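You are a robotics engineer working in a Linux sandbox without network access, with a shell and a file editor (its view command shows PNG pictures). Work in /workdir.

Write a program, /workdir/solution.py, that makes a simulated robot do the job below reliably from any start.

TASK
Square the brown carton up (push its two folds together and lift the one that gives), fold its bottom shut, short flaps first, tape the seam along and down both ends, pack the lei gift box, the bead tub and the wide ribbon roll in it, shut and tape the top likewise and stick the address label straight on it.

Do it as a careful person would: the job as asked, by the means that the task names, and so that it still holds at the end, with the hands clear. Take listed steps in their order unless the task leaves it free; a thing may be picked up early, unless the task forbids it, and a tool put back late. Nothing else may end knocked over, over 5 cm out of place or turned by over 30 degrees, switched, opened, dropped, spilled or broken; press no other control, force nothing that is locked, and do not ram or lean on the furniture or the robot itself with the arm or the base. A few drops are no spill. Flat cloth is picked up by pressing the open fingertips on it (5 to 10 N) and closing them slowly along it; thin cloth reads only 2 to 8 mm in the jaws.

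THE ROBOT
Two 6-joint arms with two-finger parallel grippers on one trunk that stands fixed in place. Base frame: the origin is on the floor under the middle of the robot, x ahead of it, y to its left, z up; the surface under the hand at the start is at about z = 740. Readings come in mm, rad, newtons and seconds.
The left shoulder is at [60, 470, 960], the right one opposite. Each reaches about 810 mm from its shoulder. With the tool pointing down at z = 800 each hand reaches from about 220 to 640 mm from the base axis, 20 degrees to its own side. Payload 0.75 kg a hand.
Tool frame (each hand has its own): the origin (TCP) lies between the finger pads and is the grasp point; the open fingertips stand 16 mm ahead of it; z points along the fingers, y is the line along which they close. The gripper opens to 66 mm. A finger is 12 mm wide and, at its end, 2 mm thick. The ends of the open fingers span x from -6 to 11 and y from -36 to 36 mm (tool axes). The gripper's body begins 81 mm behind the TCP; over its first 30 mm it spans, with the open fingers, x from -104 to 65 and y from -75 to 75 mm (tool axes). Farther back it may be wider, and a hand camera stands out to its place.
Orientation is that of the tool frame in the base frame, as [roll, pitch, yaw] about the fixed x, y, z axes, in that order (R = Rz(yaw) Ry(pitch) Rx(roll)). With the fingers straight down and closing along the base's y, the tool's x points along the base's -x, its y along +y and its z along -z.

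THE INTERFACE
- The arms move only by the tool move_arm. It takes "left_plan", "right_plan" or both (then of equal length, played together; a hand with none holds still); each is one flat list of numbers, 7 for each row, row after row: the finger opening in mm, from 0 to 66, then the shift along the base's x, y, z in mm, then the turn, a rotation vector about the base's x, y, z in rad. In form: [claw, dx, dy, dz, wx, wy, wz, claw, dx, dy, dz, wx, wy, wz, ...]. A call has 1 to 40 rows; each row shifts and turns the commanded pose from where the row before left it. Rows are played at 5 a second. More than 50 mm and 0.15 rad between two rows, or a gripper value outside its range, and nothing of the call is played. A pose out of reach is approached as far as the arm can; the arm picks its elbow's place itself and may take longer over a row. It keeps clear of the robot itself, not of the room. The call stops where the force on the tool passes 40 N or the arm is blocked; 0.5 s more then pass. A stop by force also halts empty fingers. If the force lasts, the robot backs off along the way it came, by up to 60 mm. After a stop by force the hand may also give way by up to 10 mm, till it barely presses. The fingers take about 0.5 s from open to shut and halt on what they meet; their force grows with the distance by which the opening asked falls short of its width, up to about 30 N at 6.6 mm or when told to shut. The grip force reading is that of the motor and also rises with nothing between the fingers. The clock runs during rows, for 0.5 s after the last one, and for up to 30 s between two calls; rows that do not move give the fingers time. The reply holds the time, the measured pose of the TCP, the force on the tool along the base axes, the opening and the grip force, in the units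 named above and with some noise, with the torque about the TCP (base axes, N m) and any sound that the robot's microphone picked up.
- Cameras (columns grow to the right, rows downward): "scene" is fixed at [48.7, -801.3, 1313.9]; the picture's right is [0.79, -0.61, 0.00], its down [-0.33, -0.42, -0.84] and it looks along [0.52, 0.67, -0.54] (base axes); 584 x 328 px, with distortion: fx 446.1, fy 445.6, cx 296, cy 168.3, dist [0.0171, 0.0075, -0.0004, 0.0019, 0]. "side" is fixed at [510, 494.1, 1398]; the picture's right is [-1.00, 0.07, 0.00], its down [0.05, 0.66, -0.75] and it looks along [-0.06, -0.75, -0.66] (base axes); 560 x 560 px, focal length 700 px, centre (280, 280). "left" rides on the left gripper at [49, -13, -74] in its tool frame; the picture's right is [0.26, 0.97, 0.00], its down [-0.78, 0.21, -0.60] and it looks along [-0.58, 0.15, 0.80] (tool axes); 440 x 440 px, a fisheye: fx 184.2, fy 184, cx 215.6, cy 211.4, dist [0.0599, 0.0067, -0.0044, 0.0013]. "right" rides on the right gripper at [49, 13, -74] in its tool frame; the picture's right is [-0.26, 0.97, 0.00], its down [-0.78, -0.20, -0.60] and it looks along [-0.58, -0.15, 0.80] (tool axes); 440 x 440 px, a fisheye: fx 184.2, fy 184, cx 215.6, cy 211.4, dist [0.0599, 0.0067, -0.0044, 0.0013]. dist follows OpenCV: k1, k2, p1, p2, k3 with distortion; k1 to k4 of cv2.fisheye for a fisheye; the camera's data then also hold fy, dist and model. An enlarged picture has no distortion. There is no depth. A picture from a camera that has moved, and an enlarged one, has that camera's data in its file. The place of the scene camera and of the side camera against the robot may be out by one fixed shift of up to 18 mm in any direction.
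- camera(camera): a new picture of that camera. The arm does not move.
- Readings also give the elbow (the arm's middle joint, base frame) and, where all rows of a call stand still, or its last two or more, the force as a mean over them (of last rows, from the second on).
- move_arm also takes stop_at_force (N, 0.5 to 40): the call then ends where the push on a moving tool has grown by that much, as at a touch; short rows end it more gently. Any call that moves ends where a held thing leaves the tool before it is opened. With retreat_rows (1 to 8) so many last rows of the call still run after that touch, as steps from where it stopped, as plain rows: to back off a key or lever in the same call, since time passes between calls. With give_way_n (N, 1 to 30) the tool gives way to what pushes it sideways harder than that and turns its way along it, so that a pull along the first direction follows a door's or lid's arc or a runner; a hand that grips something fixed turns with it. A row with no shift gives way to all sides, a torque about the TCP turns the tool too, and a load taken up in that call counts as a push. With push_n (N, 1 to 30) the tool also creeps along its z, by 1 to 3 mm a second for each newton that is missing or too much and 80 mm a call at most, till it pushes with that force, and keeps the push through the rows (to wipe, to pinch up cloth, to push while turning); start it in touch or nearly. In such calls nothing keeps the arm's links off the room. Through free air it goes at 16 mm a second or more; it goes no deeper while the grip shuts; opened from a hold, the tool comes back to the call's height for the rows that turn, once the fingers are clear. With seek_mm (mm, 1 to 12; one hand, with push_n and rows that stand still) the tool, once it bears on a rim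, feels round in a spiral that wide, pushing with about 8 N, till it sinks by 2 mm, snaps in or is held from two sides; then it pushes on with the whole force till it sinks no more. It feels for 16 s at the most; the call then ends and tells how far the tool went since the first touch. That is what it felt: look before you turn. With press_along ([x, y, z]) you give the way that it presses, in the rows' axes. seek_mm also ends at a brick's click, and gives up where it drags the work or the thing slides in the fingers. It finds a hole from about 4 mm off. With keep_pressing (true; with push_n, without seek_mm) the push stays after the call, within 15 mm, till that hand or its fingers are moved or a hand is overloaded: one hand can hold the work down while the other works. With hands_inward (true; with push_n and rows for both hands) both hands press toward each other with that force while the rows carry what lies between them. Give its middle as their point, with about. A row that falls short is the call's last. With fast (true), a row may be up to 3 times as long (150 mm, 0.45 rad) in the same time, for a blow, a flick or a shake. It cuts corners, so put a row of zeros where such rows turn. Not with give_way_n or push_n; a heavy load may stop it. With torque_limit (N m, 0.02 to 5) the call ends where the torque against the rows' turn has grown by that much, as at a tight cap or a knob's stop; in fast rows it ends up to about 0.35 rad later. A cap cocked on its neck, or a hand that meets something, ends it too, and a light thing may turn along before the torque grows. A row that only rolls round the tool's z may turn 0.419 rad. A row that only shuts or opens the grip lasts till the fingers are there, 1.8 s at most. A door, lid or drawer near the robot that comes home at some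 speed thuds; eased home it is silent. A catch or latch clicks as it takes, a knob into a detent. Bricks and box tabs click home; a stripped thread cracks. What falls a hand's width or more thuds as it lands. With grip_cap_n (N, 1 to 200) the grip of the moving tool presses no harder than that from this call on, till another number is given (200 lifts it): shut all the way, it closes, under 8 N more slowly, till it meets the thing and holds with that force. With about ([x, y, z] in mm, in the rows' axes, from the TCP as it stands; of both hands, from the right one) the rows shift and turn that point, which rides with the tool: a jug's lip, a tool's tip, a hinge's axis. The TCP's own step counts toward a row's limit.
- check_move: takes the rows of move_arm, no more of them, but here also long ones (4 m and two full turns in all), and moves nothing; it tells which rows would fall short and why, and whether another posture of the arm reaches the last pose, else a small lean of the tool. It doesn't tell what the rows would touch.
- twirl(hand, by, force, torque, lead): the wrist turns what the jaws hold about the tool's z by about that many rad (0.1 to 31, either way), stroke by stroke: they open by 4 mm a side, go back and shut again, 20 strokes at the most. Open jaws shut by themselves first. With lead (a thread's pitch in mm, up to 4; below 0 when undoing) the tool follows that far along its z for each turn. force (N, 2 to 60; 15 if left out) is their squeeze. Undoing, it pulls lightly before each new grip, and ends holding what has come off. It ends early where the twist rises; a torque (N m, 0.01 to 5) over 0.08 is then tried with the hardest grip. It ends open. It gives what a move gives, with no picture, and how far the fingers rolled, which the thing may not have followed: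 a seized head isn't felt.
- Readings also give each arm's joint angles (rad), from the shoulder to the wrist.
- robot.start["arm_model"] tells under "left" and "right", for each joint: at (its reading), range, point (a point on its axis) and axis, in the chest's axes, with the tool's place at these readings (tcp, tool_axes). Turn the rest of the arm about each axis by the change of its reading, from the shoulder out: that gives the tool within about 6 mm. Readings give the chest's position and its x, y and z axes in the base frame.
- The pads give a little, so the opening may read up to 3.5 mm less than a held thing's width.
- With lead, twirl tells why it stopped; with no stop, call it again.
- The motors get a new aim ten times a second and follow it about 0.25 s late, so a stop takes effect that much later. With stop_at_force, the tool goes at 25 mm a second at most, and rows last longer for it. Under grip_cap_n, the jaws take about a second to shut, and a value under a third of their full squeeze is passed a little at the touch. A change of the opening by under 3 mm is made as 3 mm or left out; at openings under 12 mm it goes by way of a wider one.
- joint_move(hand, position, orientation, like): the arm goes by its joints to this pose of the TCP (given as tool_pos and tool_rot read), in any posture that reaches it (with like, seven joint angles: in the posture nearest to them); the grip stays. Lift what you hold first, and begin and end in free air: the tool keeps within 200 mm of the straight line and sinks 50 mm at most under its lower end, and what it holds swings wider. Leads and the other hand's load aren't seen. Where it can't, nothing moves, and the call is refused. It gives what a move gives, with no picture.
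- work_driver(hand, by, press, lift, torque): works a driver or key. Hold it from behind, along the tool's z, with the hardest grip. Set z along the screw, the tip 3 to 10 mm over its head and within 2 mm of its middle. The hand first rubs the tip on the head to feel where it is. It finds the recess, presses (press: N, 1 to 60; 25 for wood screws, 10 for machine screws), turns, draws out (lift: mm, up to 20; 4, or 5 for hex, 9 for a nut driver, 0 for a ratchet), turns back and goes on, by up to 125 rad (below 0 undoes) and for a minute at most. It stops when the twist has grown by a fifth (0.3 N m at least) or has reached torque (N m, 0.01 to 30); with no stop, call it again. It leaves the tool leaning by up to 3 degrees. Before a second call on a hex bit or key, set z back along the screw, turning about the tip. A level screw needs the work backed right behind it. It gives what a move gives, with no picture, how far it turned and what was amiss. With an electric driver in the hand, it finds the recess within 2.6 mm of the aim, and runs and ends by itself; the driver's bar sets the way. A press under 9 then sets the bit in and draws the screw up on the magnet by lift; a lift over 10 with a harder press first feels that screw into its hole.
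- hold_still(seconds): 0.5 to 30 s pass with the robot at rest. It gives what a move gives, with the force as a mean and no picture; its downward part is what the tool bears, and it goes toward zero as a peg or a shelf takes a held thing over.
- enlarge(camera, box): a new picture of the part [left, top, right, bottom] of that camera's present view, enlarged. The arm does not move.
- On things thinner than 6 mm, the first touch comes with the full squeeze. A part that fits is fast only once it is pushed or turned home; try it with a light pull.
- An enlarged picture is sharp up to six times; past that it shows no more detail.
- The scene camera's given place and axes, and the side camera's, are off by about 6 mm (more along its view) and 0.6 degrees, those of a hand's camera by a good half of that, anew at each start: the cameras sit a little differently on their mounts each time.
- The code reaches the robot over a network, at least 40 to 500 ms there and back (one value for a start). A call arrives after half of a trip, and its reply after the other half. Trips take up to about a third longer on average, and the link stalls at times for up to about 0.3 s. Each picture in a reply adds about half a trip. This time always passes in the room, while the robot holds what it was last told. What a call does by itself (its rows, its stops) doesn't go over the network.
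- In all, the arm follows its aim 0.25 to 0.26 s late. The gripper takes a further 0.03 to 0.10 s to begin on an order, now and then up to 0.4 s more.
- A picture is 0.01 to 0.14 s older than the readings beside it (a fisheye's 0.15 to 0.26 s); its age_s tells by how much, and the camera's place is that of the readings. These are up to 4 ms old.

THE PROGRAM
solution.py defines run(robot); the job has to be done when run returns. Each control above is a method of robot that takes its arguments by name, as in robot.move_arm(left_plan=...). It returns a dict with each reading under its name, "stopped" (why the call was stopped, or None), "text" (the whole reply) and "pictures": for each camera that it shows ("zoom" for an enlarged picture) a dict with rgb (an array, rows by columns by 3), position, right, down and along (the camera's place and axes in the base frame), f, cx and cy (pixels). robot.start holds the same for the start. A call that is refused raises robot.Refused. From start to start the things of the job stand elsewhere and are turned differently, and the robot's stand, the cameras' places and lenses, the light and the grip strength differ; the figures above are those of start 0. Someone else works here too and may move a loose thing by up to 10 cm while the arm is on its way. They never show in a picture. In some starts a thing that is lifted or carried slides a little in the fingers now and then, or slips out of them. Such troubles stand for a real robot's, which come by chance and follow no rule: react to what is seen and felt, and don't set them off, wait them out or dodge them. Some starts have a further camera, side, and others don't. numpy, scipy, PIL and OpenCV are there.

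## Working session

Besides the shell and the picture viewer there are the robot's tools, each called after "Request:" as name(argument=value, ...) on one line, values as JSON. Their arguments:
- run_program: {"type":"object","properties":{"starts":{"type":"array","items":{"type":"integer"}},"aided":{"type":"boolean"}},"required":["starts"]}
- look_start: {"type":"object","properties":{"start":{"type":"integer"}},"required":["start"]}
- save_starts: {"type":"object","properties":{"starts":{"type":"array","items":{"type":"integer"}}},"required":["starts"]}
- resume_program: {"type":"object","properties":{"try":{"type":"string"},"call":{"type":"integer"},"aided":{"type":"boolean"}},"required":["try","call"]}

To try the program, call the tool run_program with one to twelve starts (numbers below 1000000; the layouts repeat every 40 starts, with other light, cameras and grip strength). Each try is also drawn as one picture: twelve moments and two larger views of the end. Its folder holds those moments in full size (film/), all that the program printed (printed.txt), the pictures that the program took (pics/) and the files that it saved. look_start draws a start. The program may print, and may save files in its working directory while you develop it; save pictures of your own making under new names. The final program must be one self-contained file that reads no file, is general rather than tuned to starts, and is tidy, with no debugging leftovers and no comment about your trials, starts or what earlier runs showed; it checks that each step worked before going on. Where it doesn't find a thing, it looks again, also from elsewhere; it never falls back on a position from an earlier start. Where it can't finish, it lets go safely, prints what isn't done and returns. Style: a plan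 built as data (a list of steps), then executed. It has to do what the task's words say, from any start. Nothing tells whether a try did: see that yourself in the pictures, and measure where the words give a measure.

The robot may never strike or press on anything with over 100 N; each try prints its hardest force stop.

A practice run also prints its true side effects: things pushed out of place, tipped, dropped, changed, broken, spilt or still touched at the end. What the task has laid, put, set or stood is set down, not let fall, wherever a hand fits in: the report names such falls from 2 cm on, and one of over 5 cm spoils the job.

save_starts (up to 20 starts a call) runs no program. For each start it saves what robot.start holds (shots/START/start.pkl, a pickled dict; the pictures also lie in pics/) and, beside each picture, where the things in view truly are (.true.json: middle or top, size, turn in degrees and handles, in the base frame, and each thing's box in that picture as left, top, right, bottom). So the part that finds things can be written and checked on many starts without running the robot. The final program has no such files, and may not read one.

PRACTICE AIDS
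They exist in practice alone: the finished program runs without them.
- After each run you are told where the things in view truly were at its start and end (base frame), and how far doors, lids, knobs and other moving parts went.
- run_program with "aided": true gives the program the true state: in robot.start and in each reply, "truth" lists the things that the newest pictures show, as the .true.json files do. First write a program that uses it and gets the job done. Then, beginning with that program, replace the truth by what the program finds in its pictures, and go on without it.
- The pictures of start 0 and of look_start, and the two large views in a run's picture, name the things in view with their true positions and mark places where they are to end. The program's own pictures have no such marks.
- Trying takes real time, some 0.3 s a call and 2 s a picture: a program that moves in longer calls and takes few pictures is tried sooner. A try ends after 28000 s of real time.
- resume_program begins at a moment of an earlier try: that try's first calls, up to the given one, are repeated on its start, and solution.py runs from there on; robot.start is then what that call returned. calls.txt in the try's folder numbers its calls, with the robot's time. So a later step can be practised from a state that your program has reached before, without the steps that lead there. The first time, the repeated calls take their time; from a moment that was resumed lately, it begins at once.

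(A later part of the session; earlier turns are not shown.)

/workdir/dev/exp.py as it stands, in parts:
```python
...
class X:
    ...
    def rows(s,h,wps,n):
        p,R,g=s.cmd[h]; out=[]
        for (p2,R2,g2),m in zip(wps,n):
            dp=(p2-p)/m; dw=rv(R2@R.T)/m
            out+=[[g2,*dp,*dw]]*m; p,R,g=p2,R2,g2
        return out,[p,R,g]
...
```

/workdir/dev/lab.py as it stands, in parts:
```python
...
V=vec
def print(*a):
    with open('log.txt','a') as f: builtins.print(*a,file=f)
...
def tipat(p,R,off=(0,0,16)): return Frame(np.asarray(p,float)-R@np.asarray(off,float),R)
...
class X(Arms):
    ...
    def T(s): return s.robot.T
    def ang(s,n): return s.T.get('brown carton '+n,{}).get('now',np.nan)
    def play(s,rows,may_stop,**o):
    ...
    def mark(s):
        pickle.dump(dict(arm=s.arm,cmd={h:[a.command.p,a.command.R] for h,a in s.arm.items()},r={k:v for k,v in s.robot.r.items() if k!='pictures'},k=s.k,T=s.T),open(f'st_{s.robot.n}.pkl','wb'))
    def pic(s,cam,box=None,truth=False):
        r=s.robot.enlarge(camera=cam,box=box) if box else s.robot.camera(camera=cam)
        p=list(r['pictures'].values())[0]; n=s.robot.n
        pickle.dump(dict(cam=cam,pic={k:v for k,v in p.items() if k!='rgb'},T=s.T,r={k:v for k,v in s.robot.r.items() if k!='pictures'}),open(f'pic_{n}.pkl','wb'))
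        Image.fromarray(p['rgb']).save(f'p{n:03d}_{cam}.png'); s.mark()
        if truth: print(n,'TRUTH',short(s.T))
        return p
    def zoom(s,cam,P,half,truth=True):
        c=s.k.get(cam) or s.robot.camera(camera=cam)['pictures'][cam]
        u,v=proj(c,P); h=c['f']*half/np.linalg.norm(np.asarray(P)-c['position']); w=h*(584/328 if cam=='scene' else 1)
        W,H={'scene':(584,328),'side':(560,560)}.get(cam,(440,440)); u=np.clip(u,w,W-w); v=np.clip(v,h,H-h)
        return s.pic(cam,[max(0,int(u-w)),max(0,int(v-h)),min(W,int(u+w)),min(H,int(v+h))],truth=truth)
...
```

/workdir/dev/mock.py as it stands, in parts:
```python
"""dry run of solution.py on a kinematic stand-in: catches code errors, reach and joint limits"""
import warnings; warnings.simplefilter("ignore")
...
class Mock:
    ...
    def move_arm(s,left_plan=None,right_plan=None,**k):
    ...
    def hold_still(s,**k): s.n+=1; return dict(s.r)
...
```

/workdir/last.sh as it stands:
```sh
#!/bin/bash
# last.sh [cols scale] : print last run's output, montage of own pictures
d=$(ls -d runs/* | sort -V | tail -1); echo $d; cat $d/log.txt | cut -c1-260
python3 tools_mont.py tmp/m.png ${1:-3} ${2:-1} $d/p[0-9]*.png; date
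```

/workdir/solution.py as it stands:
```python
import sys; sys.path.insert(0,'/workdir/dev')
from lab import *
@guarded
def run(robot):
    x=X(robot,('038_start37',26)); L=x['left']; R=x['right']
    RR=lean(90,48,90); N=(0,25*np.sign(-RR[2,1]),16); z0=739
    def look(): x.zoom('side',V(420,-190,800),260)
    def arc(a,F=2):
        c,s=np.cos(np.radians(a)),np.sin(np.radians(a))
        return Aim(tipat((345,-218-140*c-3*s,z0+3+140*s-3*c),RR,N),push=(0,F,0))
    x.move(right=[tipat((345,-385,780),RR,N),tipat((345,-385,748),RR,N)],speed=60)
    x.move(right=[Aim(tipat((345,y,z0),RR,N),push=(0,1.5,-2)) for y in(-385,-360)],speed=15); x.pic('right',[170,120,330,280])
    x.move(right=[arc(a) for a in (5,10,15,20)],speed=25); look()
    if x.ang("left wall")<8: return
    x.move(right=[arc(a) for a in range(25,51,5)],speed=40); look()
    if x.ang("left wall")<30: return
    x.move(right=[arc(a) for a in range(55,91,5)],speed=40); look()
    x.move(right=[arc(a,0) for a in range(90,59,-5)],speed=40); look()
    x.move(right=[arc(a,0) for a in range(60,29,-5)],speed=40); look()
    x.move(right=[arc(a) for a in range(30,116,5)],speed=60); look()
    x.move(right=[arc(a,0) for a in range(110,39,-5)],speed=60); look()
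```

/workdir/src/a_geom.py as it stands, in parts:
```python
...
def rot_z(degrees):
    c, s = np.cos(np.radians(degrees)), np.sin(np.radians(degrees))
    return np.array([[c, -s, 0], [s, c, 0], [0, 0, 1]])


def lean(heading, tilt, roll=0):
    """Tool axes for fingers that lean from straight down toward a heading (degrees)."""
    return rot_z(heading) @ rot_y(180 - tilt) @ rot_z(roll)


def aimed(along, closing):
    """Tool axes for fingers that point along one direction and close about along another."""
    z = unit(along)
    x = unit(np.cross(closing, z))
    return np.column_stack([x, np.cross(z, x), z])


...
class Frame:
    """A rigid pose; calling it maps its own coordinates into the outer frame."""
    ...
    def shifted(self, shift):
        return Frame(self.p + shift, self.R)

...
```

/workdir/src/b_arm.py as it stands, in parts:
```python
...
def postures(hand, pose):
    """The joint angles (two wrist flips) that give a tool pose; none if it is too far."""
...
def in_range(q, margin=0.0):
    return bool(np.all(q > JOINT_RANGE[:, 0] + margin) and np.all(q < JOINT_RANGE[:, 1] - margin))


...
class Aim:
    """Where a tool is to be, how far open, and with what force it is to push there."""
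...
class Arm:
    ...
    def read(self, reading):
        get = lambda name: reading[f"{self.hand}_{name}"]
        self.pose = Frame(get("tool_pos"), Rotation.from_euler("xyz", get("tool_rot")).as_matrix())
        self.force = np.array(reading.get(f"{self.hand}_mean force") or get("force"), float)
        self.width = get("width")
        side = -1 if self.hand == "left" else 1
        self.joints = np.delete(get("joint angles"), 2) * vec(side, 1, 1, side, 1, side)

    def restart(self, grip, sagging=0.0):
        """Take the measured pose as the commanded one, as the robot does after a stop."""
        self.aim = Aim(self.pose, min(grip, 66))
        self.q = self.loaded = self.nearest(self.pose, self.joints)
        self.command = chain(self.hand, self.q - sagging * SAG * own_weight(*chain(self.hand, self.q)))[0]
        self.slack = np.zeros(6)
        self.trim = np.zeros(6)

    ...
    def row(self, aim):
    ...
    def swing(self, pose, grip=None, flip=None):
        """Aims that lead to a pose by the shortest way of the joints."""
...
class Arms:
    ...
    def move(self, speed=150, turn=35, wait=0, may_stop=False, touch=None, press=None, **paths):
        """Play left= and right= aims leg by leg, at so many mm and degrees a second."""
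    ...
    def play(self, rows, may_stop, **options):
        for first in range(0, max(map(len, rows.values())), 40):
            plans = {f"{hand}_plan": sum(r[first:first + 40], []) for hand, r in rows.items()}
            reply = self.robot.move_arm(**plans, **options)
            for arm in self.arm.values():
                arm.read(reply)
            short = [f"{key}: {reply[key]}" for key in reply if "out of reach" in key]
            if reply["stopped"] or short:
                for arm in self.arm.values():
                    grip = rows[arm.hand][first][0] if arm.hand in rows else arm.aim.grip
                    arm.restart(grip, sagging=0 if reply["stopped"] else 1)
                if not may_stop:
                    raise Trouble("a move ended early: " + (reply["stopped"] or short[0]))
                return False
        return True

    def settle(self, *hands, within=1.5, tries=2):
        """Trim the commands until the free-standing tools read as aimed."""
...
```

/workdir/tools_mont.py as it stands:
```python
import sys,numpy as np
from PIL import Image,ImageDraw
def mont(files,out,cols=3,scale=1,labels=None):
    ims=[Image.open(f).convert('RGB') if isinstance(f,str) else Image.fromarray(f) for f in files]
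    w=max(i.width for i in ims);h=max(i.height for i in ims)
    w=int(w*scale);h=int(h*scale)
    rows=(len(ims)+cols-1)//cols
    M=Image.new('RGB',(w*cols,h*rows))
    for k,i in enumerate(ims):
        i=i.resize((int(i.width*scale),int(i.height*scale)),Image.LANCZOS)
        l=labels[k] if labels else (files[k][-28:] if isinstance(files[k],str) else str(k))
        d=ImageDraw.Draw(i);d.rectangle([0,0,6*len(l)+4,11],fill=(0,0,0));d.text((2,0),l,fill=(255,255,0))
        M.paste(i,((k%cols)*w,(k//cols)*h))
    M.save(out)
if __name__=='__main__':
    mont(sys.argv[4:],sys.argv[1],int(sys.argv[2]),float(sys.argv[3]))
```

```bash
cd /workdir; python3 - <<'E'
p='src/b_arm.py'; s=open(p).read()
s=s.replace('''                for arm in self.arm.values():
                    grip = rows[arm.hand][first][0] if arm.hand in rows else arm.aim.grip
                    arm.restart(grip, sagging=0 if reply["stopped"] else 1)
''','''                for hand, arm in self.arm.items():
                    if hand in rows:
                        arm.restart(rows[hand][first][0], sagging=0 if reply["stopped"] else 1)
                    elif reply["stopped"]:
                        arm.command = arm.pose
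                        self.robot.move_arm(**{f"{hand}_plan": arm.row(arm.aim) + arm.row(arm.aim)})
''')
open(p,'w').write(s)
s=open('solution.py').read()
s=s.replace("('038_start37',26)","('039_start37',29)")
a=s.index("    x.move(right=[tipat((345,-385,780)"); b=s.index("    x.move(right=[arc(a) for a in (5,")
s=s[:a]+"    x.move(left=Aim(push=(0.5,0,-14)))\n"+s[b:]
s=s.replace("def look(): ","def look(): print('L',L.pose(0,0,16),L.force); ")
open('solution.py','w').write(s)
E
python3 dev/mock.py
```

```text
mock ok
```

Request:
resume_program(try="039_start37", call=29, aided=true)

```text
start 37: the program ran to its end; ended at 70 s after 3 calls; force stops 0; side effects: order carton right bottom is still touched; order carton front bottom is still touched; order carton left bottom is still touched; picture: runs/040_start37/film.png
truly, at the start (base frame, mm): brown carton middle [450.0, -117.0, 742.0], turned -90.0 degrees; lei gift box middle [335.0, 249.0, 763.0], turned 91.0 degrees; brown carton inside top [406.0, -117.0, 818.0], turned -90.0 degrees; bead tub middle [410.0, 205.0, 767.0], turned 89.0 degrees; wide ribbon roll middle [411.0, 287.0, 764.0], turned 79.0 degrees; address label middle [535.0, 173.0, 815.0], turned -70.0 degrees; brown carton left bottom flap middle [365.0, -82.0, 748.0], turned to 0.0 degrees (shut 90.0, open 0.0); brown carton front bottom flap middle [361.0, -117.0, 742.0], turned to 0.0 degrees (shut 90.0, open 0.0); brown carton left wall middle [450.0, -81.0, 748.0], turned to 2.0 degrees (shut 90.0, open 0.0); order tray middle [375.0, 248.0, 746.0], turned 89.0 degrees; brown carton back bottom flap middle [362.0, -267.0, 751.0], turned to 0.0 degrees (shut 90.0, open 0.0); brown carton left top flap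 middle [535.0, -81.0, 748.0], turned to 0.0 degrees (shut 90.0, open 0.0); label feeder middle [559.0, 182.0, 777.0], turned -70.0 degrees; brown carton front top flap middle [539.0, -116.0, 742.0], turned to 0.0 degrees (shut 90.0, open 0.0); brown carton back wall middle [451.0, -266.0, 751.0], turned to 178.0 degrees (shut 90.0, open 0.0); brown carton right bottom flap middle [366.0, -302.0, 744.0], turned to -0.0 degrees (shut 90.0, open 0.0)
truly, at the end (base frame, mm): brown carton middle [451.0, -113.0, 754.0], turned -90.0 degrees; lei gift box middle [335.0, 249.0, 763.0], turned 91.0 degrees; brown carton inside top [408.0, -106.0, 831.0], turned -90.0 degrees; bead tub middle [410.0, 205.0, 767.0], turned 89.0 degrees; wide ribbon roll middle [411.0, 287.0, 764.0], turned 79.0 degrees; address label middle [535.0, 173.0, 815.0], turned -70.0 degrees; brown carton left bottom flap middle [366.0, -77.0, 761.0], turned to 2.9 degrees (shut 90.0, open 0.0); brown carton front bottom flap middle [362.0, -114.0, 753.0], turned to -2.4 degrees (shut 90.0, open 0.0); brown carton right bottom flap middle [367.0, -296.0, 782.0], turned to 2.1 degrees (shut 90.0, open 0.0); brown carton back bottom flap middle [363.0, -260.0, 790.0], turned to -1.6 degrees (shut 90.0, open 0.0); brown carton right wall middle [452.0, -297.0, 780.0], turned to 5.8 degrees (shut 90.0, open 0.0); brown carton left wall middle [451.0, -77.0, 762.0], turned to 5.8 degrees (shut 90.0, open 0.0); brown carton back wall middle [452.0, -260.0, 788.0], turned to 174.2 degrees (shut 90.0, open 0.0); brown carton right top flap middle [537.0, -296.0, 779.0], turned to -0.1 degrees (shut 90.0, open 0.0); brown carton back top flap middle [541.0, -260.0, 786.0], turned to 0.5 degrees (shut 90.0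, open 0.0); brown carton left top flap middle [536.0, -76.0, 761.0], turned to 0.0 degrees (shut 90.0, open 0.0)
truly, parts that move: brown carton left bottom flap turns from 90 (shut) to 0 (open) degrees: 0 at the start, 0 to 2.9 on the way, 2.9 at the end; brown carton front bottom flap turns from 90 (shut) to 0 (open) degrees: 0 at the start, -2.4 to 0 on the way, -2.4 at the end; brown carton left wall turns from 90 (shut) to 0 (open) degrees: 2 at the start, 2 to 5.8 on the way, 5.8 at the end; brown carton back bottom flap turns from 90 (shut) to 0 (open) degrees: 0 at the start, -1.6 to 0 on the way, -1.6 at the end; brown carton left top flap turns from 90 (shut) to 0 (open) degrees: 0 at the start, 0 to 0 on the way, 0 at the end; brown carton front top flap turns from 90 (shut) to 0 (open) degrees: 0 at the start, 0 to 0 on the way, 0 at the end; brown carton back wall turns from 90 (shut) to 0 (open) degrees: 178 at the start, 174.2 to 178 on the way, 174.2 at the end; brown carton right bottom flap turns from 90 (shut) to 0 (open) degrees: -0 at the start, -0 to 2.1 on the way, 2.1 at the end
```

```bash
cd /workdir; ./last.sh 4 0.6
```

```text
runs/040_start37
30 t66 l tip[322.4 -62.9 740.9] e[-0.3  1.3  0.2] F[ 2.2 -6.1  9.7] w0.0
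31 t69 r tip[ 349.5 -339.5  808.5] e[ 4.3 -5.7  2.9] F[ 2.5 -4.9 -5.7] w50.4
L [322.7 -62.  745.6] [-1.2  2.2 17.8]
32 TRUTH Bb=-1.6 Bf=-2.4 Bl=2.9 Br=2.1 wl=5.8 wr=5.8 carton[451, -113, 754] y-90 t6
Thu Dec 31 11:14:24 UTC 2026
```

View /workdir/tmp/m.png

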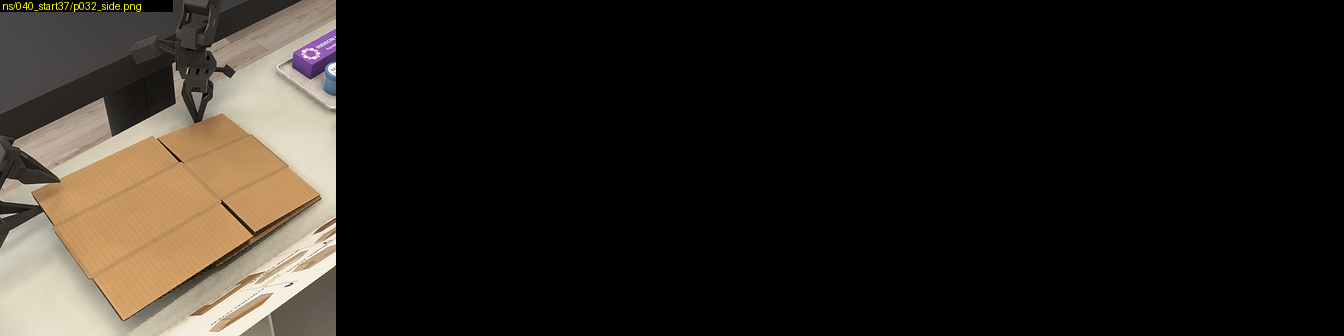

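```bash
cd /workdir
cat > solution.py <<'E'
import sys; sys.path.insert(0,'/workdir/dev')
from lab import *
@guarded
def run(robot):
    x=X(robot,('036_start37',12)); L=x['left']; R=x['right']
    RL=aimed((0.32,-0.25,-1),(0,-1,0)); RL2=aimed((0.6,-0.25,-1),(0,-1,0)); K=(6,0,16)
    x.move(left=L.swing(tipat((302,-65,752),RL,K),0))
    x.move(left=Aim(tipat((302,-65,740),RL,K),push=(0,0,-3)),speed=20); z0=L.pose(K)[2]
    h=4
    for k in range(4):
        x.move(left=tipat((302,-65,z0+h),RL,K),speed=20); x.settle('left',within=1,tries=2)
        x.move(left=Aim(tipat((331,-65,z0+h),RL,K),push=(1.5,0,0)),speed=15)
        p=L.pose(K)
        x.move(left=Aim(tipat((p[0],p[1],z0),RL,K),push=(1.5,0,-4)),speed=15)
        d=L.pose(K)[2]-z0; print('h',h,'d',d)
        x.pic('left',[180,140,260,220])
        if 0.6<d<4: break
        h+=2 if d<=0.6 else -2
        x.move(left=tipat((p[0]-5,p[1],z0+d+4),RL,K),speed=20)
    RR=lean(90,48,90); N=(0,25*np.sign(-RR[2,1]),16); z0=739
    def look(): print('L',L.pose(K),L.force); x.zoom('side',V(420,-190,800),260)
    def arc(a,F=2):
        c,s=np.cos(np.radians(a)),np.sin(np.radians(a))
        return Aim(tipat((345,-219-140*c-3*s,z0+3+140*s-3*c),RR,N),push=(0,F,0))
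    x.move(left=Aim(push=(1,0,-12)),right=R.aim.pose.shifted(80*UP))
    x.move(right=R.swing(tipat((345,-385,800),RR,N),50)); x.move(right=tipat((345,-385,748),RR,N),speed=60)
    x.move(right=[Aim(tipat((345,y,z0),RR,N),push=(0,1.5,-2)) for y in(-385,-361)],speed=15); x.mark()
    x.move(right=[arc(a) for a in (5,10,15,20)],speed=25); look()
    if x.ang("left wall")<8: return
    x.move(left=Aim(tipat(L.aim.pose(K),RL2,K),push=(1,0,-12)))
    x.move(right=[arc(a) for a in range(25,51,5)],speed=40); look()
    if x.ang("left wall")<30: return
    x.move(right=[arc(a) for a in range(55,91,5)],speed=40); look()
    x.move(right=[arc(a,0) for a in range(90,59,-5)],speed=40); look()
    x.move(right=[arc(a,0) for a in range(60,29,-5)],speed=40); look()
E
python3 - <<'E'
p='/workdir/dev/lab.py'; s=open(p).read()
s=s.replace("def ang(s,n): return s.T.get","def ang(s,n): return np.nan if type(s.robot.rb).__name__=='Mock' else s.T.get")
open(p,'w').write(s)
E
python3 dev/mock.py
```

```text
mock ok
```

Request:
resume_program(try="036_start37", call=12, aided=true)

```text
start 37: the program ran to its end; ended at 37 s after 4 calls; force stops 0; side effects: order carton back top is still touched; picture: runs/041_start37/film.png
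truly, at the start (base frame, mm): brown carton middle [450.0, -117.0, 742.0], turned -90.0 degrees; lei gift box middle [335.0, 249.0, 763.0], turned 91.0 degrees; brown carton inside top [406.0, -117.0, 818.0], turned -90.0 degrees; bead tub middle [410.0, 205.0, 767.0], turned 89.0 degrees; wide ribbon roll middle [411.0, 287.0, 764.0], turned 79.0 degrees; address label middle [535.0, 173.0, 815.0], turned -70.0 degrees; brown carton left bottom flap middle [365.0, -82.0, 748.0], turned to 0.0 degrees (shut 90.0, open 0.0); brown carton front bottom flap middle [361.0, -117.0, 742.0], turned to 0.0 degrees (shut 90.0, open 0.0); brown carton left wall middle [450.0, -81.0, 748.0], turned to 2.0 degrees (shut 90.0, open 0.0); order tray middle [375.0, 248.0, 746.0], turned 89.0 degrees; brown carton back bottom flap middle [362.0, -267.0, 751.0], turned to 0.0 degrees (shut 90.0, open 0.0); brown carton left top flap middle [535.0, -81.0, 748.0], turned to 0.0 degrees (shut 90.0, open 0.0); label feeder middle [559.0, 182.0, 777.0], turned -70.0 degrees; brown carton front top flap middle [539.0, -116.0, 742.0], turned to 0.0 degrees (shut 90.0, open 0.0); brown carton back wall middle [451.0, -266.0, 751.0], turned to 178.0 degrees (shut 90.0, open 0.0); brown carton right bottom flap middle [366.0, -302.0, 744.0], turned to -0.0 degrees (shut 90.0, open 0.0)
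truly, at the end (base frame, mm): brown carton middle [451.0, -116.0, 742.0], turned -90.0 degrees; lei gift box middle [335.0, 249.0, 763.0], turned 91.0 degrees; brown carton inside top [406.0, -117.0, 819.0], turned -90.0 degrees; bead tub middle [410.0, 205.0, 767.0], turned 89.0 degrees; wide ribbon roll middle [411.0, 287.0, 764.0], turned 79.0 degrees; address label middle [535.0, 173.0, 815.0], turned -70.0 degrees; brown carton back wall middle [452.0, -266.0, 751.0], turned to 178.0 degrees (shut 90.0, open 0.0); brown carton left bottom flap middle [365.0, -82.0, 748.0], turned to 0.0 degrees (shut 90.0, open 0.0); brown carton back top flap middle [541.0, -266.0, 751.0], turned to 0.5 degrees (shut 90.0, open 0.0); brown carton front bottom flap middle [362.0, -117.0, 742.0], turned to 0.0 degrees (shut 90.0, open 0.0); brown carton right wall middle [452.0, -302.0, 744.0], turned to 2.0 degrees (shut 90.0, open 0.0); brown carton front top flap middle [539.0, -116.0, 742.0], turned to 0.0 degrees (shut 90.0, open 0.0); brown carton right top flap middle [537.0, -301.0, 744.0], turned to -0.1 degrees (shut 90.0, open 0.0); brown carton left wall middle [450.0, -81.0, 748.0], turned to 2.0 degrees (shut 90.0, open 0.0); brown carton left top flap middle [535.0, -81.0, 748.0], turned to 0.0 degrees (shut 90.0, open 0.0); brown carton back bottom flap middle [363.0, -267.0, 751.0], turned to 0.0 degrees (shut 90.0, open 0.0)
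truly, parts that move: brown carton left bottom flap turns from 90 (shut) to 0 (open) degrees: 0 at the start, 0 to 0 on the way, 0 at the end; brown carton front bottom flap turns from 90 (shut) to 0 (open) degrees: 0 at the start, 0 to 0 on the way, 0 at the end; brown carton left wall turns from 90 (shut) to 0 (open) degrees: 2 at the start, 2 to 2 on the way, 2 at the end; brown carton back bottom flap turns from 90 (shut) to 0 (open) degrees: 0 at the start, 0 to 0 on the way, 0 at the end; brown carton left top flap turns from 90 (shut) to 0 (open) degrees: 0 at the start, 0 to 0 on the way, 0 at the end; brown carton front top flap turns from 90 (shut) to 0 (open) degrees: 0 at the start, 0 to 0 on the way, 0 at the end; brown carton back wall turns from 90 (shut) to 0 (open) degrees: 178 at the start, 178 to 178 on the way, 178 at the end; brown carton right bottom flap turns from 90 (shut) to 0 (open) degrees: -0 at the start, -0 to -0 on the way, -0 at the end
```

```bash
cd /workdir; ./last.sh 4 0.6
```

```text
runs/041_start37
13 t35 l tip[297.6 -67.1 756.9] e[ 1.4 -2.   6.7] F[ 0.4 -2.3  1. ] w0.0
TROUBLE a move ended early: left hand out of reach, approached as far as the arm can: row 1 (row 1: the arm would meet
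15 TRUTH wl=2 wr=2 carton[450, -116, 742] y-90 t0
16 t36 l tip[297.4 -67.2 757.2] e[0. 0. 0.] F[ 1.8 -3.3  0.2] w0.0
ENDED a move ended early: left hand out of reach, approached as far as the arm can: row 1 (row 1: the arm 
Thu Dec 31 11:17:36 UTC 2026
```

View /workdir/tmp/m.png

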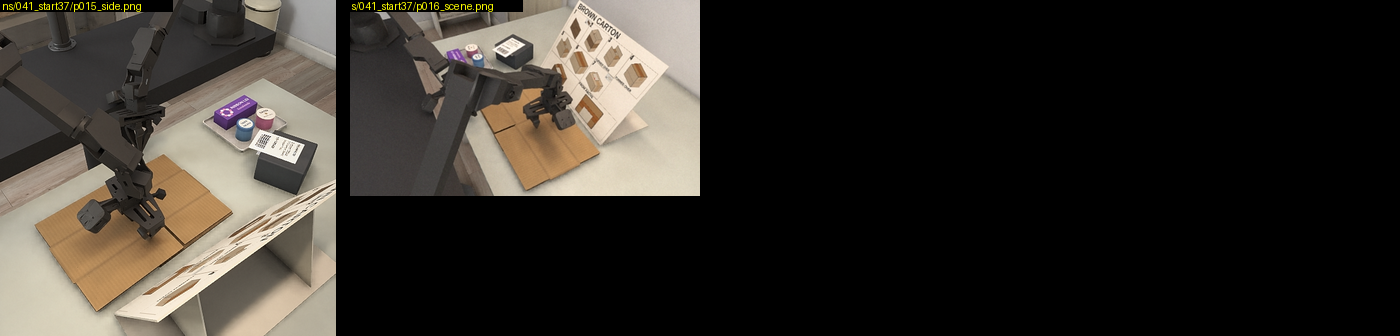

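```bash
cd /workdir
cat > solution.py <<'E'
import sys; sys.path.insert(0,'/workdir/dev')
from lab import *
@guarded
def run(robot):
    x=X(robot); L=x['left']; R=x['right']; x.quiet=True
    x.move(right=Frame((440,-450,930),lean(0,0))); x.pic('right')
    g=x.T['red tape gun']; G=Frame(g['centre'],rot_z(g['yaw'])); print(g); D=lean(g['yaw'],0); p=G(-43,-17,-4); x.k['gun']=(p+V(0,-170,0),D)
    x.move(right=Aim(Frame(p+V(0,0,50),D),50)); x.move(right=Frame(p,D),speed=70); x.move(right=Aim(grip=0),wait=2)
    x.move(right=[Frame(p+V(0,0,80),D),Frame(p+V(0,-170,80),D),Frame(p+V(0,-170,1),D)],speed=80); x.move(right=[Aim(grip=50),Aim(),Aim(),Frame(p+V(0,-170,130),D)])
    C=Frame((479,-87,0),rot_z(-92))@Frame((-110,-127,0)); A=rot_z(-2); u,v=C.R[:,0],C.R[:,1]; x.quiet=False
    RL=A@aimed((0.32,-0.25,-1),(0,-1,0)); RL2=A@aimed((0.5,-0.3,-1),(0,-1,0)); K=(6,0,16); RH=lean(0,0,90); S=70
    x.move(left=L.swing(tipat(C(S,-18,830),RL,K),0),right=R.swing(tipat(C(200,160,850),RH),60))
    x.move(left=tipat(C(S,-18,752),RL,K),right=tipat(C(200,160,760),RH),speed=80)
    x.move(left=Aim(tipat(C(S,-18,738),RL,K),push=(0,0,-3)),right=Aim(tipat(C(200,160,751),RH),push=(0,0,-10)),speed=20); z0=L.pose(K)[2]; zr=R.pose(0,0,16)[2]-12
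    h=4
    for k in range(4):
        x.move(left=tipat(C(S,-18,z0+h),RL,K),speed=20); x.settle('left',within=1,tries=2)
        x.move(left=Aim(tipat(C(S,8,z0+h),RL,K),push=1.5*v),speed=15)
        p=L.pose(K)
        x.move(left=Aim(tipat((p[0],p[1],z0),RL,K),push=(1.5,0,-4)),speed=15)
        d=L.pose(K)[2]-z0; print('h',h,'d',d)
        x.pic('left',[180,140,260,220])
        if 0.6<d<4: break
        h+=2 if d<=0.6 else -2
        x.move(left=tipat((p[0]-5,p[1],z0+d+4),RL,K),speed=20)
    RR=lean(90,48,90); N=(0,25*np.sign(-RR[2,1]),16); z0=zr; x.k.update(z0=z0)
    def look(): print('L',L.pose(K),L.force); x.zoom('side',C(185,100,800),260)
    def arc(a,F=2):
        c,s=np.cos(np.radians(a)),np.sin(np.radians(a))
        return Aim(tipat(C(215+140*c+3*s,22,z0+3+140*s-3*c),RR,N),push=(0,F,0))
    x.move(left=Aim(push=(1,0,-12)),right=R.aim.pose.shifted(80*UP))
    x.move(right=R.swing(tipat(C(382,22,800),RR,N),50)); x.move(right=tipat(C(382,22,z0+9),RR,N),speed=60)
    x.move(right=[Aim(tipat(C(s,22,z0),RR,N),push=(0,1.5,-2)) for s in(382,356)],speed=15); x.pic('right')
    x.move(right=[arc(a) for a in (5,10,15,20)],speed=25); look()
    if x.ang("left wall")<8: return
    x.move(left=Aim(tipat(L.aim.pose(K),RL2,K),push=(1,0,-12)))
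    x.move(right=[arc(a) for a in range(25,51,5)],speed=40); look()
    if x.ang("left wall")<30: return
    x.move(right=[arc(a) for a in range(55,91,5)],speed=40); look()
    x.move(right=[arc(a,0) for a in range(90,59,-5)],speed=40); look()
    x.move(right=[arc(a,0) for a in range(60,29,-5)],speed=40); look()
E
python3 dev/mock.py 16
```

```text
mock ok
```

Request:
run_program(starts=[16], aided=true)

```text
start 16: the program ran to its end; ended at 69 s after 33 calls; force stops 0; side effects: none; picture: runs/042_start16/film.png
truly, at the start (base frame, mm): brown carton middle [479.0, -87.0, 742.0], turned -92.0 degrees; lei gift box middle [495.0, 193.0, 763.0], turned -97.0 degrees; brown carton inside top [434.0, -86.0, 818.0], turned -92.0 degrees; bead tub middle [427.0, 246.0, 767.0], turned -99.0 degrees; wide ribbon roll middle [414.0, 165.0, 764.0], turned -109.0 degrees; address label middle [626.0, 151.0, 815.0], turned -99.0 degrees; order tray middle [455.0, 199.0, 746.0], turned -99.0 degrees; brown carton front bottom flap middle [390.0, -84.0, 742.0], turned to 0.0 degrees (shut 90.0, open 0.0); brown carton back bottom flap middle [386.0, -234.0, 751.0], turned to 0.0 degrees (shut 90.0, open 0.0); brown carton left bottom flap middle [395.0, -49.0, 748.0], turned to 0.0 degrees (shut 90.0, open 0.0); brown carton right bottom flap middle [388.0, -269.0, 744.0], turned to -0.0 degrees (shut 90.0, open 0.0); brown carton back wall middle [474.0, -237.0, 751.0], turned to 178.0 degrees (shut 90.0, open 0.0); brown carton left wall middle [480.0, -52.0, 748.0], turned to 2.0 degrees (shut 90.0, open 0.0); brown carton right wall middle [473.0, -272.0, 744.0], turned to 2.0 degrees (shut 90.0, open 0.0); label feeder middle [651.0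, 146.0, 777.0], turned -99.0 degrees; brown carton left top flap middle [565.0, -54.0, 748.0], turned to 0.0 degrees (shut 90.0, open 0.0)
truly, at the end (base frame, mm): brown carton middle [523.0, -16.0, 742.0], turned -99.0 degrees; lei gift box middle [495.0, 195.0, 763.0], turned -97.0 degrees; brown carton inside top [479.0, -9.0, 819.0], turned -99.0 degrees; bead tub middle [427.0, 248.0, 767.0], turned -99.0 degrees; wide ribbon roll middle [415.0, 167.0, 764.0], turned -109.0 degrees; address label middle [626.0, 151.0, 815.0], turned -99.0 degrees; brown carton front bottom flap middle [435.0, -3.0, 742.0], turned to -0.4 degrees (shut 90.0, open 0.0); brown carton back bottom flap middle [414.0, -142.0, 797.0], turned to -1.0 degrees (shut 90.0, open 0.0); brown carton left bottom flap middle [445.0, 36.0, 771.0], turned to 0.5 degrees (shut 90.0, open 0.0); brown carton right bottom flap middle [412.0, -182.0, 769.0], turned to 2.1 degrees (shut 90.0, open 0.0); brown carton right wall middle [496.0, -195.0, 767.0], turned to 19.6 degrees (shut 90.0, open 0.0); brown carton back wall middle [502.0, -156.0, 796.0], turned to 160.4 degrees (shut 90.0, open 0.0); brown carton left wall middle [529.0, 24.0, 771.0], turned to 19.6 degrees (shut 90.0, open 0.0); brown carton right top flap middle [580.0, -208.0, 767.0], turned to -0.0 degrees (shut 90.0, open 0.0); brown carton front top flap middle [611.0, -29.0, 742.0], turned to 0.6 degrees (shut 90.0, open 0.0); brown carton back top flap middle [590.0, -169.0, 796.0], turned to 0.0 degrees (shut 90.0, open 0.0)
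truly, parts that move: brown carton front bottom flap turns from 90 (shut) to 0 (open) degrees: 0 at the start, -1.3 to 0 on the way, -0.4 at the end; brown carton back bottom flap turns from 90 (shut) to 0 (open) degrees: 0 at the start, -1 to 0 on the way, -1 at the end; brown carton left bottom flap turns from 90 (shut) to 0 (open) degrees: 0 at the start, 0 to 0.5 on the way, 0.5 at the end; brown carton right bottom flap turns from 90 (shut) to 0 (open) degrees: -0 at the start, -0 to 4.2 on the way, 2.1 at the end; brown carton back wall turns from 90 (shut) to 0 (open) degrees: 178 at the start, 132.7 to 178 on the way, 160.4 at the end; brown carton left wall turns from 90 (shut) to 0 (open) degrees: 2 at the start, 2 to 47.3 on the way, 19.6 at the end; brown carton right wall turns from 90 (shut) to 0 (open) degrees: 2 at the start, 2 to 47.3 on the way, 19.6 at the end; brown carton left top flap turns from 90 (shut) to 0 (open) degrees: 0 at the start, 0 to 0 on the way, 0 at the end
```

```bash
cd /workdir; ./last.sh 4 0.6
```

```text
runs/042_start16
{'name': 'red tape gun', 'centre': [496.0, -447.0, 769.0], 'size': [307.0, 125.0, 58.0], 'yaw': -2.0, 'tilt': 0, 'foot_top_z': [740.0, 798.0], 'handles': [[402.0, -461.0, 769.0]]}
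9 t25 l tip[330.9 -40.6 830.9] e[1.1 1.1 2.7] F[-1.   4.3  0.9] w0.0
9 t25 r tip[ 508.4 -178.3  851.9] e[-0.4 -0.2  1.9] F[-4.4 -2.2 -0.1] w59.6
10 t27 l tip[331.3 -42.6 753.1] e[ 1.5 -0.8  2.9] F[-0.7  0.5  1. ] w0.0
10 t27 r tip[ 509.9 -176.5  763. ] e[1.  1.5 3. ] F[1.4 0.6 1.8] w59.6
11 t29 l tip[329.8 -40.1 738.8] e[0.  1.6 2.6] F[-3.5  5.3 14.5] w0.0
11 t29 r tip[ 507.7 -178.6  754.3] e[-1.1 -0.5  3.3] F[-3.2 -1.9 18.5] w59.8
12 t30 l tip[329.8 -40.4 743.6] e[0.  1.3 0.9] F[ 1.7 -2.5 -2.6] w0.0
13 t31 l tip[329.6 -41.2 744.7] e[-0.2  0.6  1.9] F[-1.4  0.5 -1. ] w0.0
14 t32 l tip[331.3 -43.2 745. ] e[ 1.4 -1.3  2.2] F[-1.1  4.7  0.6] w0.0
15 t34 l tip[353.4 -45.2 742.1] e[-2.2 -2.5 -0.7] F[-3.3  4.8  1.3] w0.0
16 t36 l tip[353.8 -44.6 739.8] e[0.4 0.5 1. ] F[-7.  10.1 11.7] w0.0
h 4 d 0.9860582371208011
18 t37 l tip[353.9 -44.6 739.8] e[0.4 0.5 1. ] F[ 0.5 -2.9 15.8] w0.0
18 t37 r tip[ 508.3 -178.7  832.1] e[-0.5 -0.6  1.1] F[ 0.2 -0.6 -2. ] w59.6
19 t44 r tip[ 364.8 -337.4  821.7] e[0.2 0.9 3. ] F[ 2.1  0.7 -2.6] w49.8
20 t46 r tip[ 364.  -337.7  772.6] e[-0.7  0.6  2.6] F[-1.9  0.5  2. ] w49.8
21 t49 r tip[ 371.9 -329.4  764.1] e[  5.8 -17.    3.2] F[ -6.2 -15.2  18. ] w49.6
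23 t52 r tip[ 365.5 -304.9  811.6] e[-0.3 -1.   2.6] F[ 3.3 -2.2 -4.1] w50.2
L [359.5 -44.5 741.6] [-0.8  0.  17.9]
24 TRUTH Br=2.1 wl=20.6 wr=20.6 carton[479, -87, 742] y-92 t0
25 t54 l tip[355.7 -41.7 738.3] e[1.9 3.3 0.4] F[-0.3 -2.3 10. ] w0.0
26 t57 r tip[ 364.7 -264.6  870.5] e[-2.3 -0.9  1.2] F[ 0.5 -2.1 -3.4] w50.0
L [361.  -41.8 741. ] [ 0.  -1.4  8.4]
27 TRUTH Br=4.2 wl=47.3 wr=47.3 carton[479, -87, 743] y-92 t1
28 t61 r tip[ 366.9 -172.8  907.2] e[-3.3  1.6  3.2] F[-1.7 -1.1  0.1] w49.8
L [362.9 -40.1 740.9] [ 1.2 -1.5  6.6]
29 TRUTH Br=2.1 wl=19.6 wr=19.6 carton[523, -16, 742] y-99 t0
30 t65 r tip[ 367.2 -243.5  887.2] e[-0.7  0.5  3.5] F[0.6 1.6 0.5] w49.8
L [362.9 -40.1 740.9] [ 1.2 -1.7  7.6]
31 TRUTH Br=2.1 wl=19.6 wr=19.6 carton[523, -16, 742] y-99 t0
32 t68 r tip[ 365.9 -293.6  835.6] e[-0.2  0.5  4.2] F[ 1.4 -0.1  1.4] w49.8
L [362.9 -40.1 740.9] [ 0.4 -1.6  6.7]
33 TRUTH Br=2.1 wl=19.6 wr=19.6 carton[523, -16, 742] y-99 t0
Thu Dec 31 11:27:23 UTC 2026
```

View /workdir/tmp/m.png

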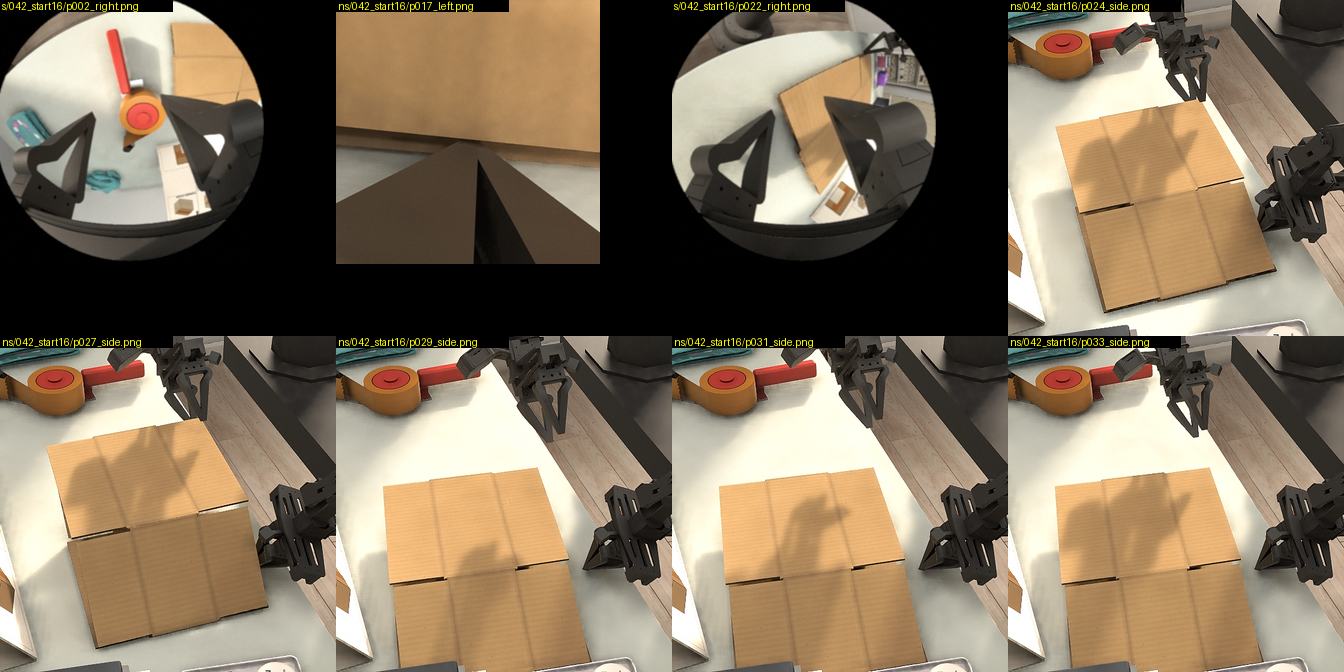

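```bash
cd /workdir
cat > solution.py <<'E'
import sys; sys.path.insert(0,'/workdir/dev')
from lab import *
@guarded
def run(robot):
    x=X(robot,('042_start16',27)); L=x['left']; R=x['right']
    C=Frame((479,-87,0),rot_z(-92))@Frame((-110,-127,0)); u,v=C.R[:,0],C.R[:,1]
    RR=lean(90,48,90); N=(0,25*np.sign(-RR[2,1]),16); z0=x.k['z0']; RL=lean(-90,22,-90)
    def look(): x.zoom('side',C(150,100,800),260)
    def arc(a,F=(0,0,0),t=127,r=140):
        c,s=np.cos(np.radians(a)),np.sin(np.radians(a))
        return Aim(tipat(C(215+r*c+3*s,t,z0+3+r*s-3*c),RR,N),push=F)
    x.move(right=[arc(a,t=22) for a in range(45,9,-5)],speed=60); look()
    x.move(left=[L.aim.pose.shifted(V(-12,0,10)),L.aim.pose.shifted(V(-12,0,120))],right=[arc(10,t=22,r=165),arc(10,r=165),arc(10)])
    x.move(left=L.swing(tipat(C(-15,127,860),RL))); x.move(left=tipat(C(-15,127,750),RL),speed=80); x.move(left=Aim(tipat(C(-8,127,738),RL),push=(0,0,-8)),speed=20)
    x.move(right=[arc(a,(0,2,-a/45),r=140-a/10) for a in range(15,91,5)],speed=50); look()
    x.move(right=[arc(a) for a in range(90,39,-5)],speed=50); look()
    x.robot.hold_still(seconds=20); look()
    x.move(right=[arc(a,(0,2,-a/45),r=140-a/10) for a in range(40,91,5)],speed=50)
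    x.move(right=arc(90,(0,2,-10),r=115),speed=30); x.move(left=tipat(C(-120,127,860),RL)); look()
    x.move(right=[arc(a,(0,2,-8),r=115-(a-90)/5) for a in range(90,121,5)],speed=40); look()
    x.move(right=[arc(a,r=125) for a in range(115,64,-5)],speed=40); look()
E
python3 dev/mock.py 16
```

```text
mock ok
```

Request:
resume_program(try="042_start16", call=27, aided=true)

```text
start 16: the program ran to its end; ended at 79 s after 11 calls; force stops 1, the hardest at 40 N; side effects: none; picture: runs/043_start16/film.png
truly, at the start (base frame, mm): brown carton middle [479.0, -87.0, 742.0], turned -92.0 degrees; lei gift box middle [495.0, 193.0, 763.0], turned -97.0 degrees; brown carton inside top [434.0, -86.0, 818.0], turned -92.0 degrees; bead tub middle [427.0, 246.0, 767.0], turned -99.0 degrees; wide ribbon roll middle [414.0, 165.0, 764.0], turned -109.0 degrees; address label middle [626.0, 151.0, 815.0], turned -99.0 degrees; order tray middle [455.0, 199.0, 746.0], turned -99.0 degrees; brown carton front bottom flap middle [390.0, -84.0, 742.0], turned to 0.0 degrees (shut 90.0, open 0.0); brown carton back bottom flap middle [386.0, -234.0, 751.0], turned to 0.0 degrees (shut 90.0, open 0.0); brown carton left bottom flap middle [395.0, -49.0, 748.0], turned to 0.0 degrees (shut 90.0, open 0.0); brown carton right bottom flap middle [388.0, -269.0, 744.0], turned to -0.0 degrees (shut 90.0, open 0.0); brown carton back wall middle [474.0, -237.0, 751.0], turned to 178.0 degrees (shut 90.0, open 0.0); brown carton left wall middle [480.0, -52.0, 748.0], turned to 2.0 degrees (shut 90.0, open 0.0); brown carton right wall middle [473.0, -272.0, 744.0], turned to 2.0 degrees (shut 90.0, open 0.0); label feeder middle [651.0, 146.0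, 777.0], turned -99.0 degrees; brown carton left top flap middle [565.0, -54.0, 748.0], turned to 0.0 degrees (shut 90.0, open 0.0)
truly, at the end (base frame, mm): brown carton middle [480.0, -88.0, 742.0], turned -91.0 degrees; lei gift box middle [495.0, 193.0, 763.0], turned -97.0 degrees; brown carton inside top [436.0, -87.0, 819.0], turned -91.0 degrees; bead tub middle [427.0, 246.0, 767.0], turned -99.0 degrees; wide ribbon roll middle [414.0, 165.0, 764.0], turned -109.0 degrees; address label middle [626.0, 151.0, 815.0], turned -99.0 degrees; brown carton right wall middle [476.0, -271.0, 762.0], turned to 15.5 degrees (shut 90.0, open 0.0); brown carton left wall middle [481.0, -50.0, 766.0], turned to 15.5 degrees (shut 90.0, open 0.0); brown carton back wall middle [477.0, -232.0, 786.0], turned to 164.5 degrees (shut 90.0, open 0.0); brown carton right bottom flap middle [391.0, -268.0, 763.0], turned to 1.3 degrees (shut 90.0, open 0.0); brown carton right top flap middle [561.0, -273.0, 762.0], turned to -0.0 degrees (shut 90.0, open 0.0); brown carton left bottom flap middle [396.0, -48.0, 766.0], turned to -0.0 degrees (shut 90.0, open 0.0); brown carton left top flap middle [566.0, -52.0, 766.0], turned to 0.0 degrees (shut 90.0, open 0.0); brown carton back bottom flap middle [388.0, -230.0, 787.0], turned to -1.3 degrees (shut 90.0, open 0.0); brown carton back top flap middle [566.0, -235.0, 786.0], turned to 0.0 degrees (shut 90.0, open 0.0); brown carton front bottom flap middle [392.0, -86.0, 742.0], turned to -0.2 degrees (shut 90.0, open 0.0)
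truly, parts that move: brown carton front bottom flap turns from 90 (shut) to 0 (open) degrees: 0 at the start, -1.3 to 0 on the way, -0.2 at the end; brown carton back bottom flap turns from 90 (shut) to 0 (open) degrees: 0 at the start, -1.3 to 0 on the way, -1.3 at the end; brown carton left bottom flap turns from 90 (shut) to 0 (open) degrees: 0 at the start, 0 to 0 on the way, -0 at the end; brown carton right bottom flap turns from 90 (shut) to 0 (open) degrees: -0 at the start, -0 to 4.2 on the way, 1.3 at the end; brown carton back wall turns from 90 (shut) to 0 (open) degrees: 178 at the start, 132.7 to 178 on the way, 164.5 at the end; brown carton left wall turns from 90 (shut) to 0 (open) degrees: 2 at the start, 2 to 47.3 on the way, 15.5 at the end; brown carton right wall turns from 90 (shut) to 0 (open) degrees: 2 at the start, 2 to 47.3 on the way, 15.5 at the end; brown carton left top flap turns from 90 (shut) to 0 (open) degrees: 0 at the start, 0 to 0 on the way, 0 at the end
```

```bash
cd /workdir; ./last.sh 4 0.6
```

```text
runs/043_start16
28 t59 r tip[ 365.4 -309.9  788. ] e[-0.2 -0.1  2.7] F[-1.7 -0.9  1.4] w49.8
29 TRUTH wl=15.3 wr=15.3 carton[480, -86, 742] y-92 t0
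30 t62 l tip[341.8 -47.1 857.4] e[-0.  -1.9 -0.5] F[-0.2 -0.3 -2.8] w0.0
30 t62 r tip[ 470.2 -312.1  788. ] e[-0.2  1.3  2.7] F[-2.4 -0.4  2.1] w49.8
32 t72 l tip[484.3  37.2 857.9] e[ 0.7 -0.7 -2.1] F[-4.5  3.1 -0.2] w0.0
33 t74 l tip[485.2  36.7 749.9] e[ 1.5 -1.1 -0.1] F[ 0.2 -0.6  1.7] w0.0
34 t76 l tip[484.4  37.4 744.4] e[1.3 6.4 6.5] F[-19.6  20.4  28.5] w0.0
TROUBLE a move ended early: stopped in row 3 (left hand): the force on the tool passed its limit at 40 N (the readings
37 TRUTH wl=15.5 wr=15.5 carton[480, -88, 742] y-91 t0
38 t78 r tip[ 473.4 -311.3  791.7] e[0. 0. 0.] F[-0.8  0.1  1.8] w49.8
ENDED a move ended early: stopped in row 3 (left hand): the force on the tool passed its limit at 40 N (th
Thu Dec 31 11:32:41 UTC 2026
```

View /workdir/tmp/m.png

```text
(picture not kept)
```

```bash
cd /workdir
cat > solution.py <<'E'
import sys; sys.path.insert(0,'/workdir/dev')
from lab import *
@guarded
def run(robot):
    x=X(robot); x.quiet=True; rng=np.random.default_rng(1)
    PTS=np.array([[0,33,16],[0,-33,16],[-118,0,-92],[-118,0,-137],[62,0,-80],[0,76,-90],[0,-76,-90],[0,0,-200]])
    def ok(h,T):
        P=T(PTS); s=1 if h=='left' else -1
        return P[:,0].min()>215 and P[:,0].max()<600 and P[:,2].min()>835 and (s*(P[:,1]+110)).min()>25
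    def pick(h):
        s=1 if h=='left' else -1
        while True:
            T=Frame((rng.uniform(270,540),-110+s*rng.uniform(30,380),rng.uniform(850,1080)),lean(rng.uniform(-180,180),rng.uniform(0,65),rng.uniform(-180,180)))
            Q=postures(h,T)
            if not Q or not in_range(Q[0],0.15) or Q[0][4]<0.3 or abs(Q[0][3])>1.9 or np.abs(Q[0]-x[h].q).max()>2.2: continue
            path=x[h].swing(T,66,flip=0)
            if all(ok(h,a.pose) for a in path[2:]+path[-1:]): return path
    for c in ('left','right','scene','side'): x.pic(c)
    for k in range(29):
        x.move(left=pick('left'),right=pick('right'),speed=240,turn=42,wait=2,may_stop=True)
        x.pic('left'); x.pic('right')
E
python3 dev/mock.py 16
```

```text
mock ok
```

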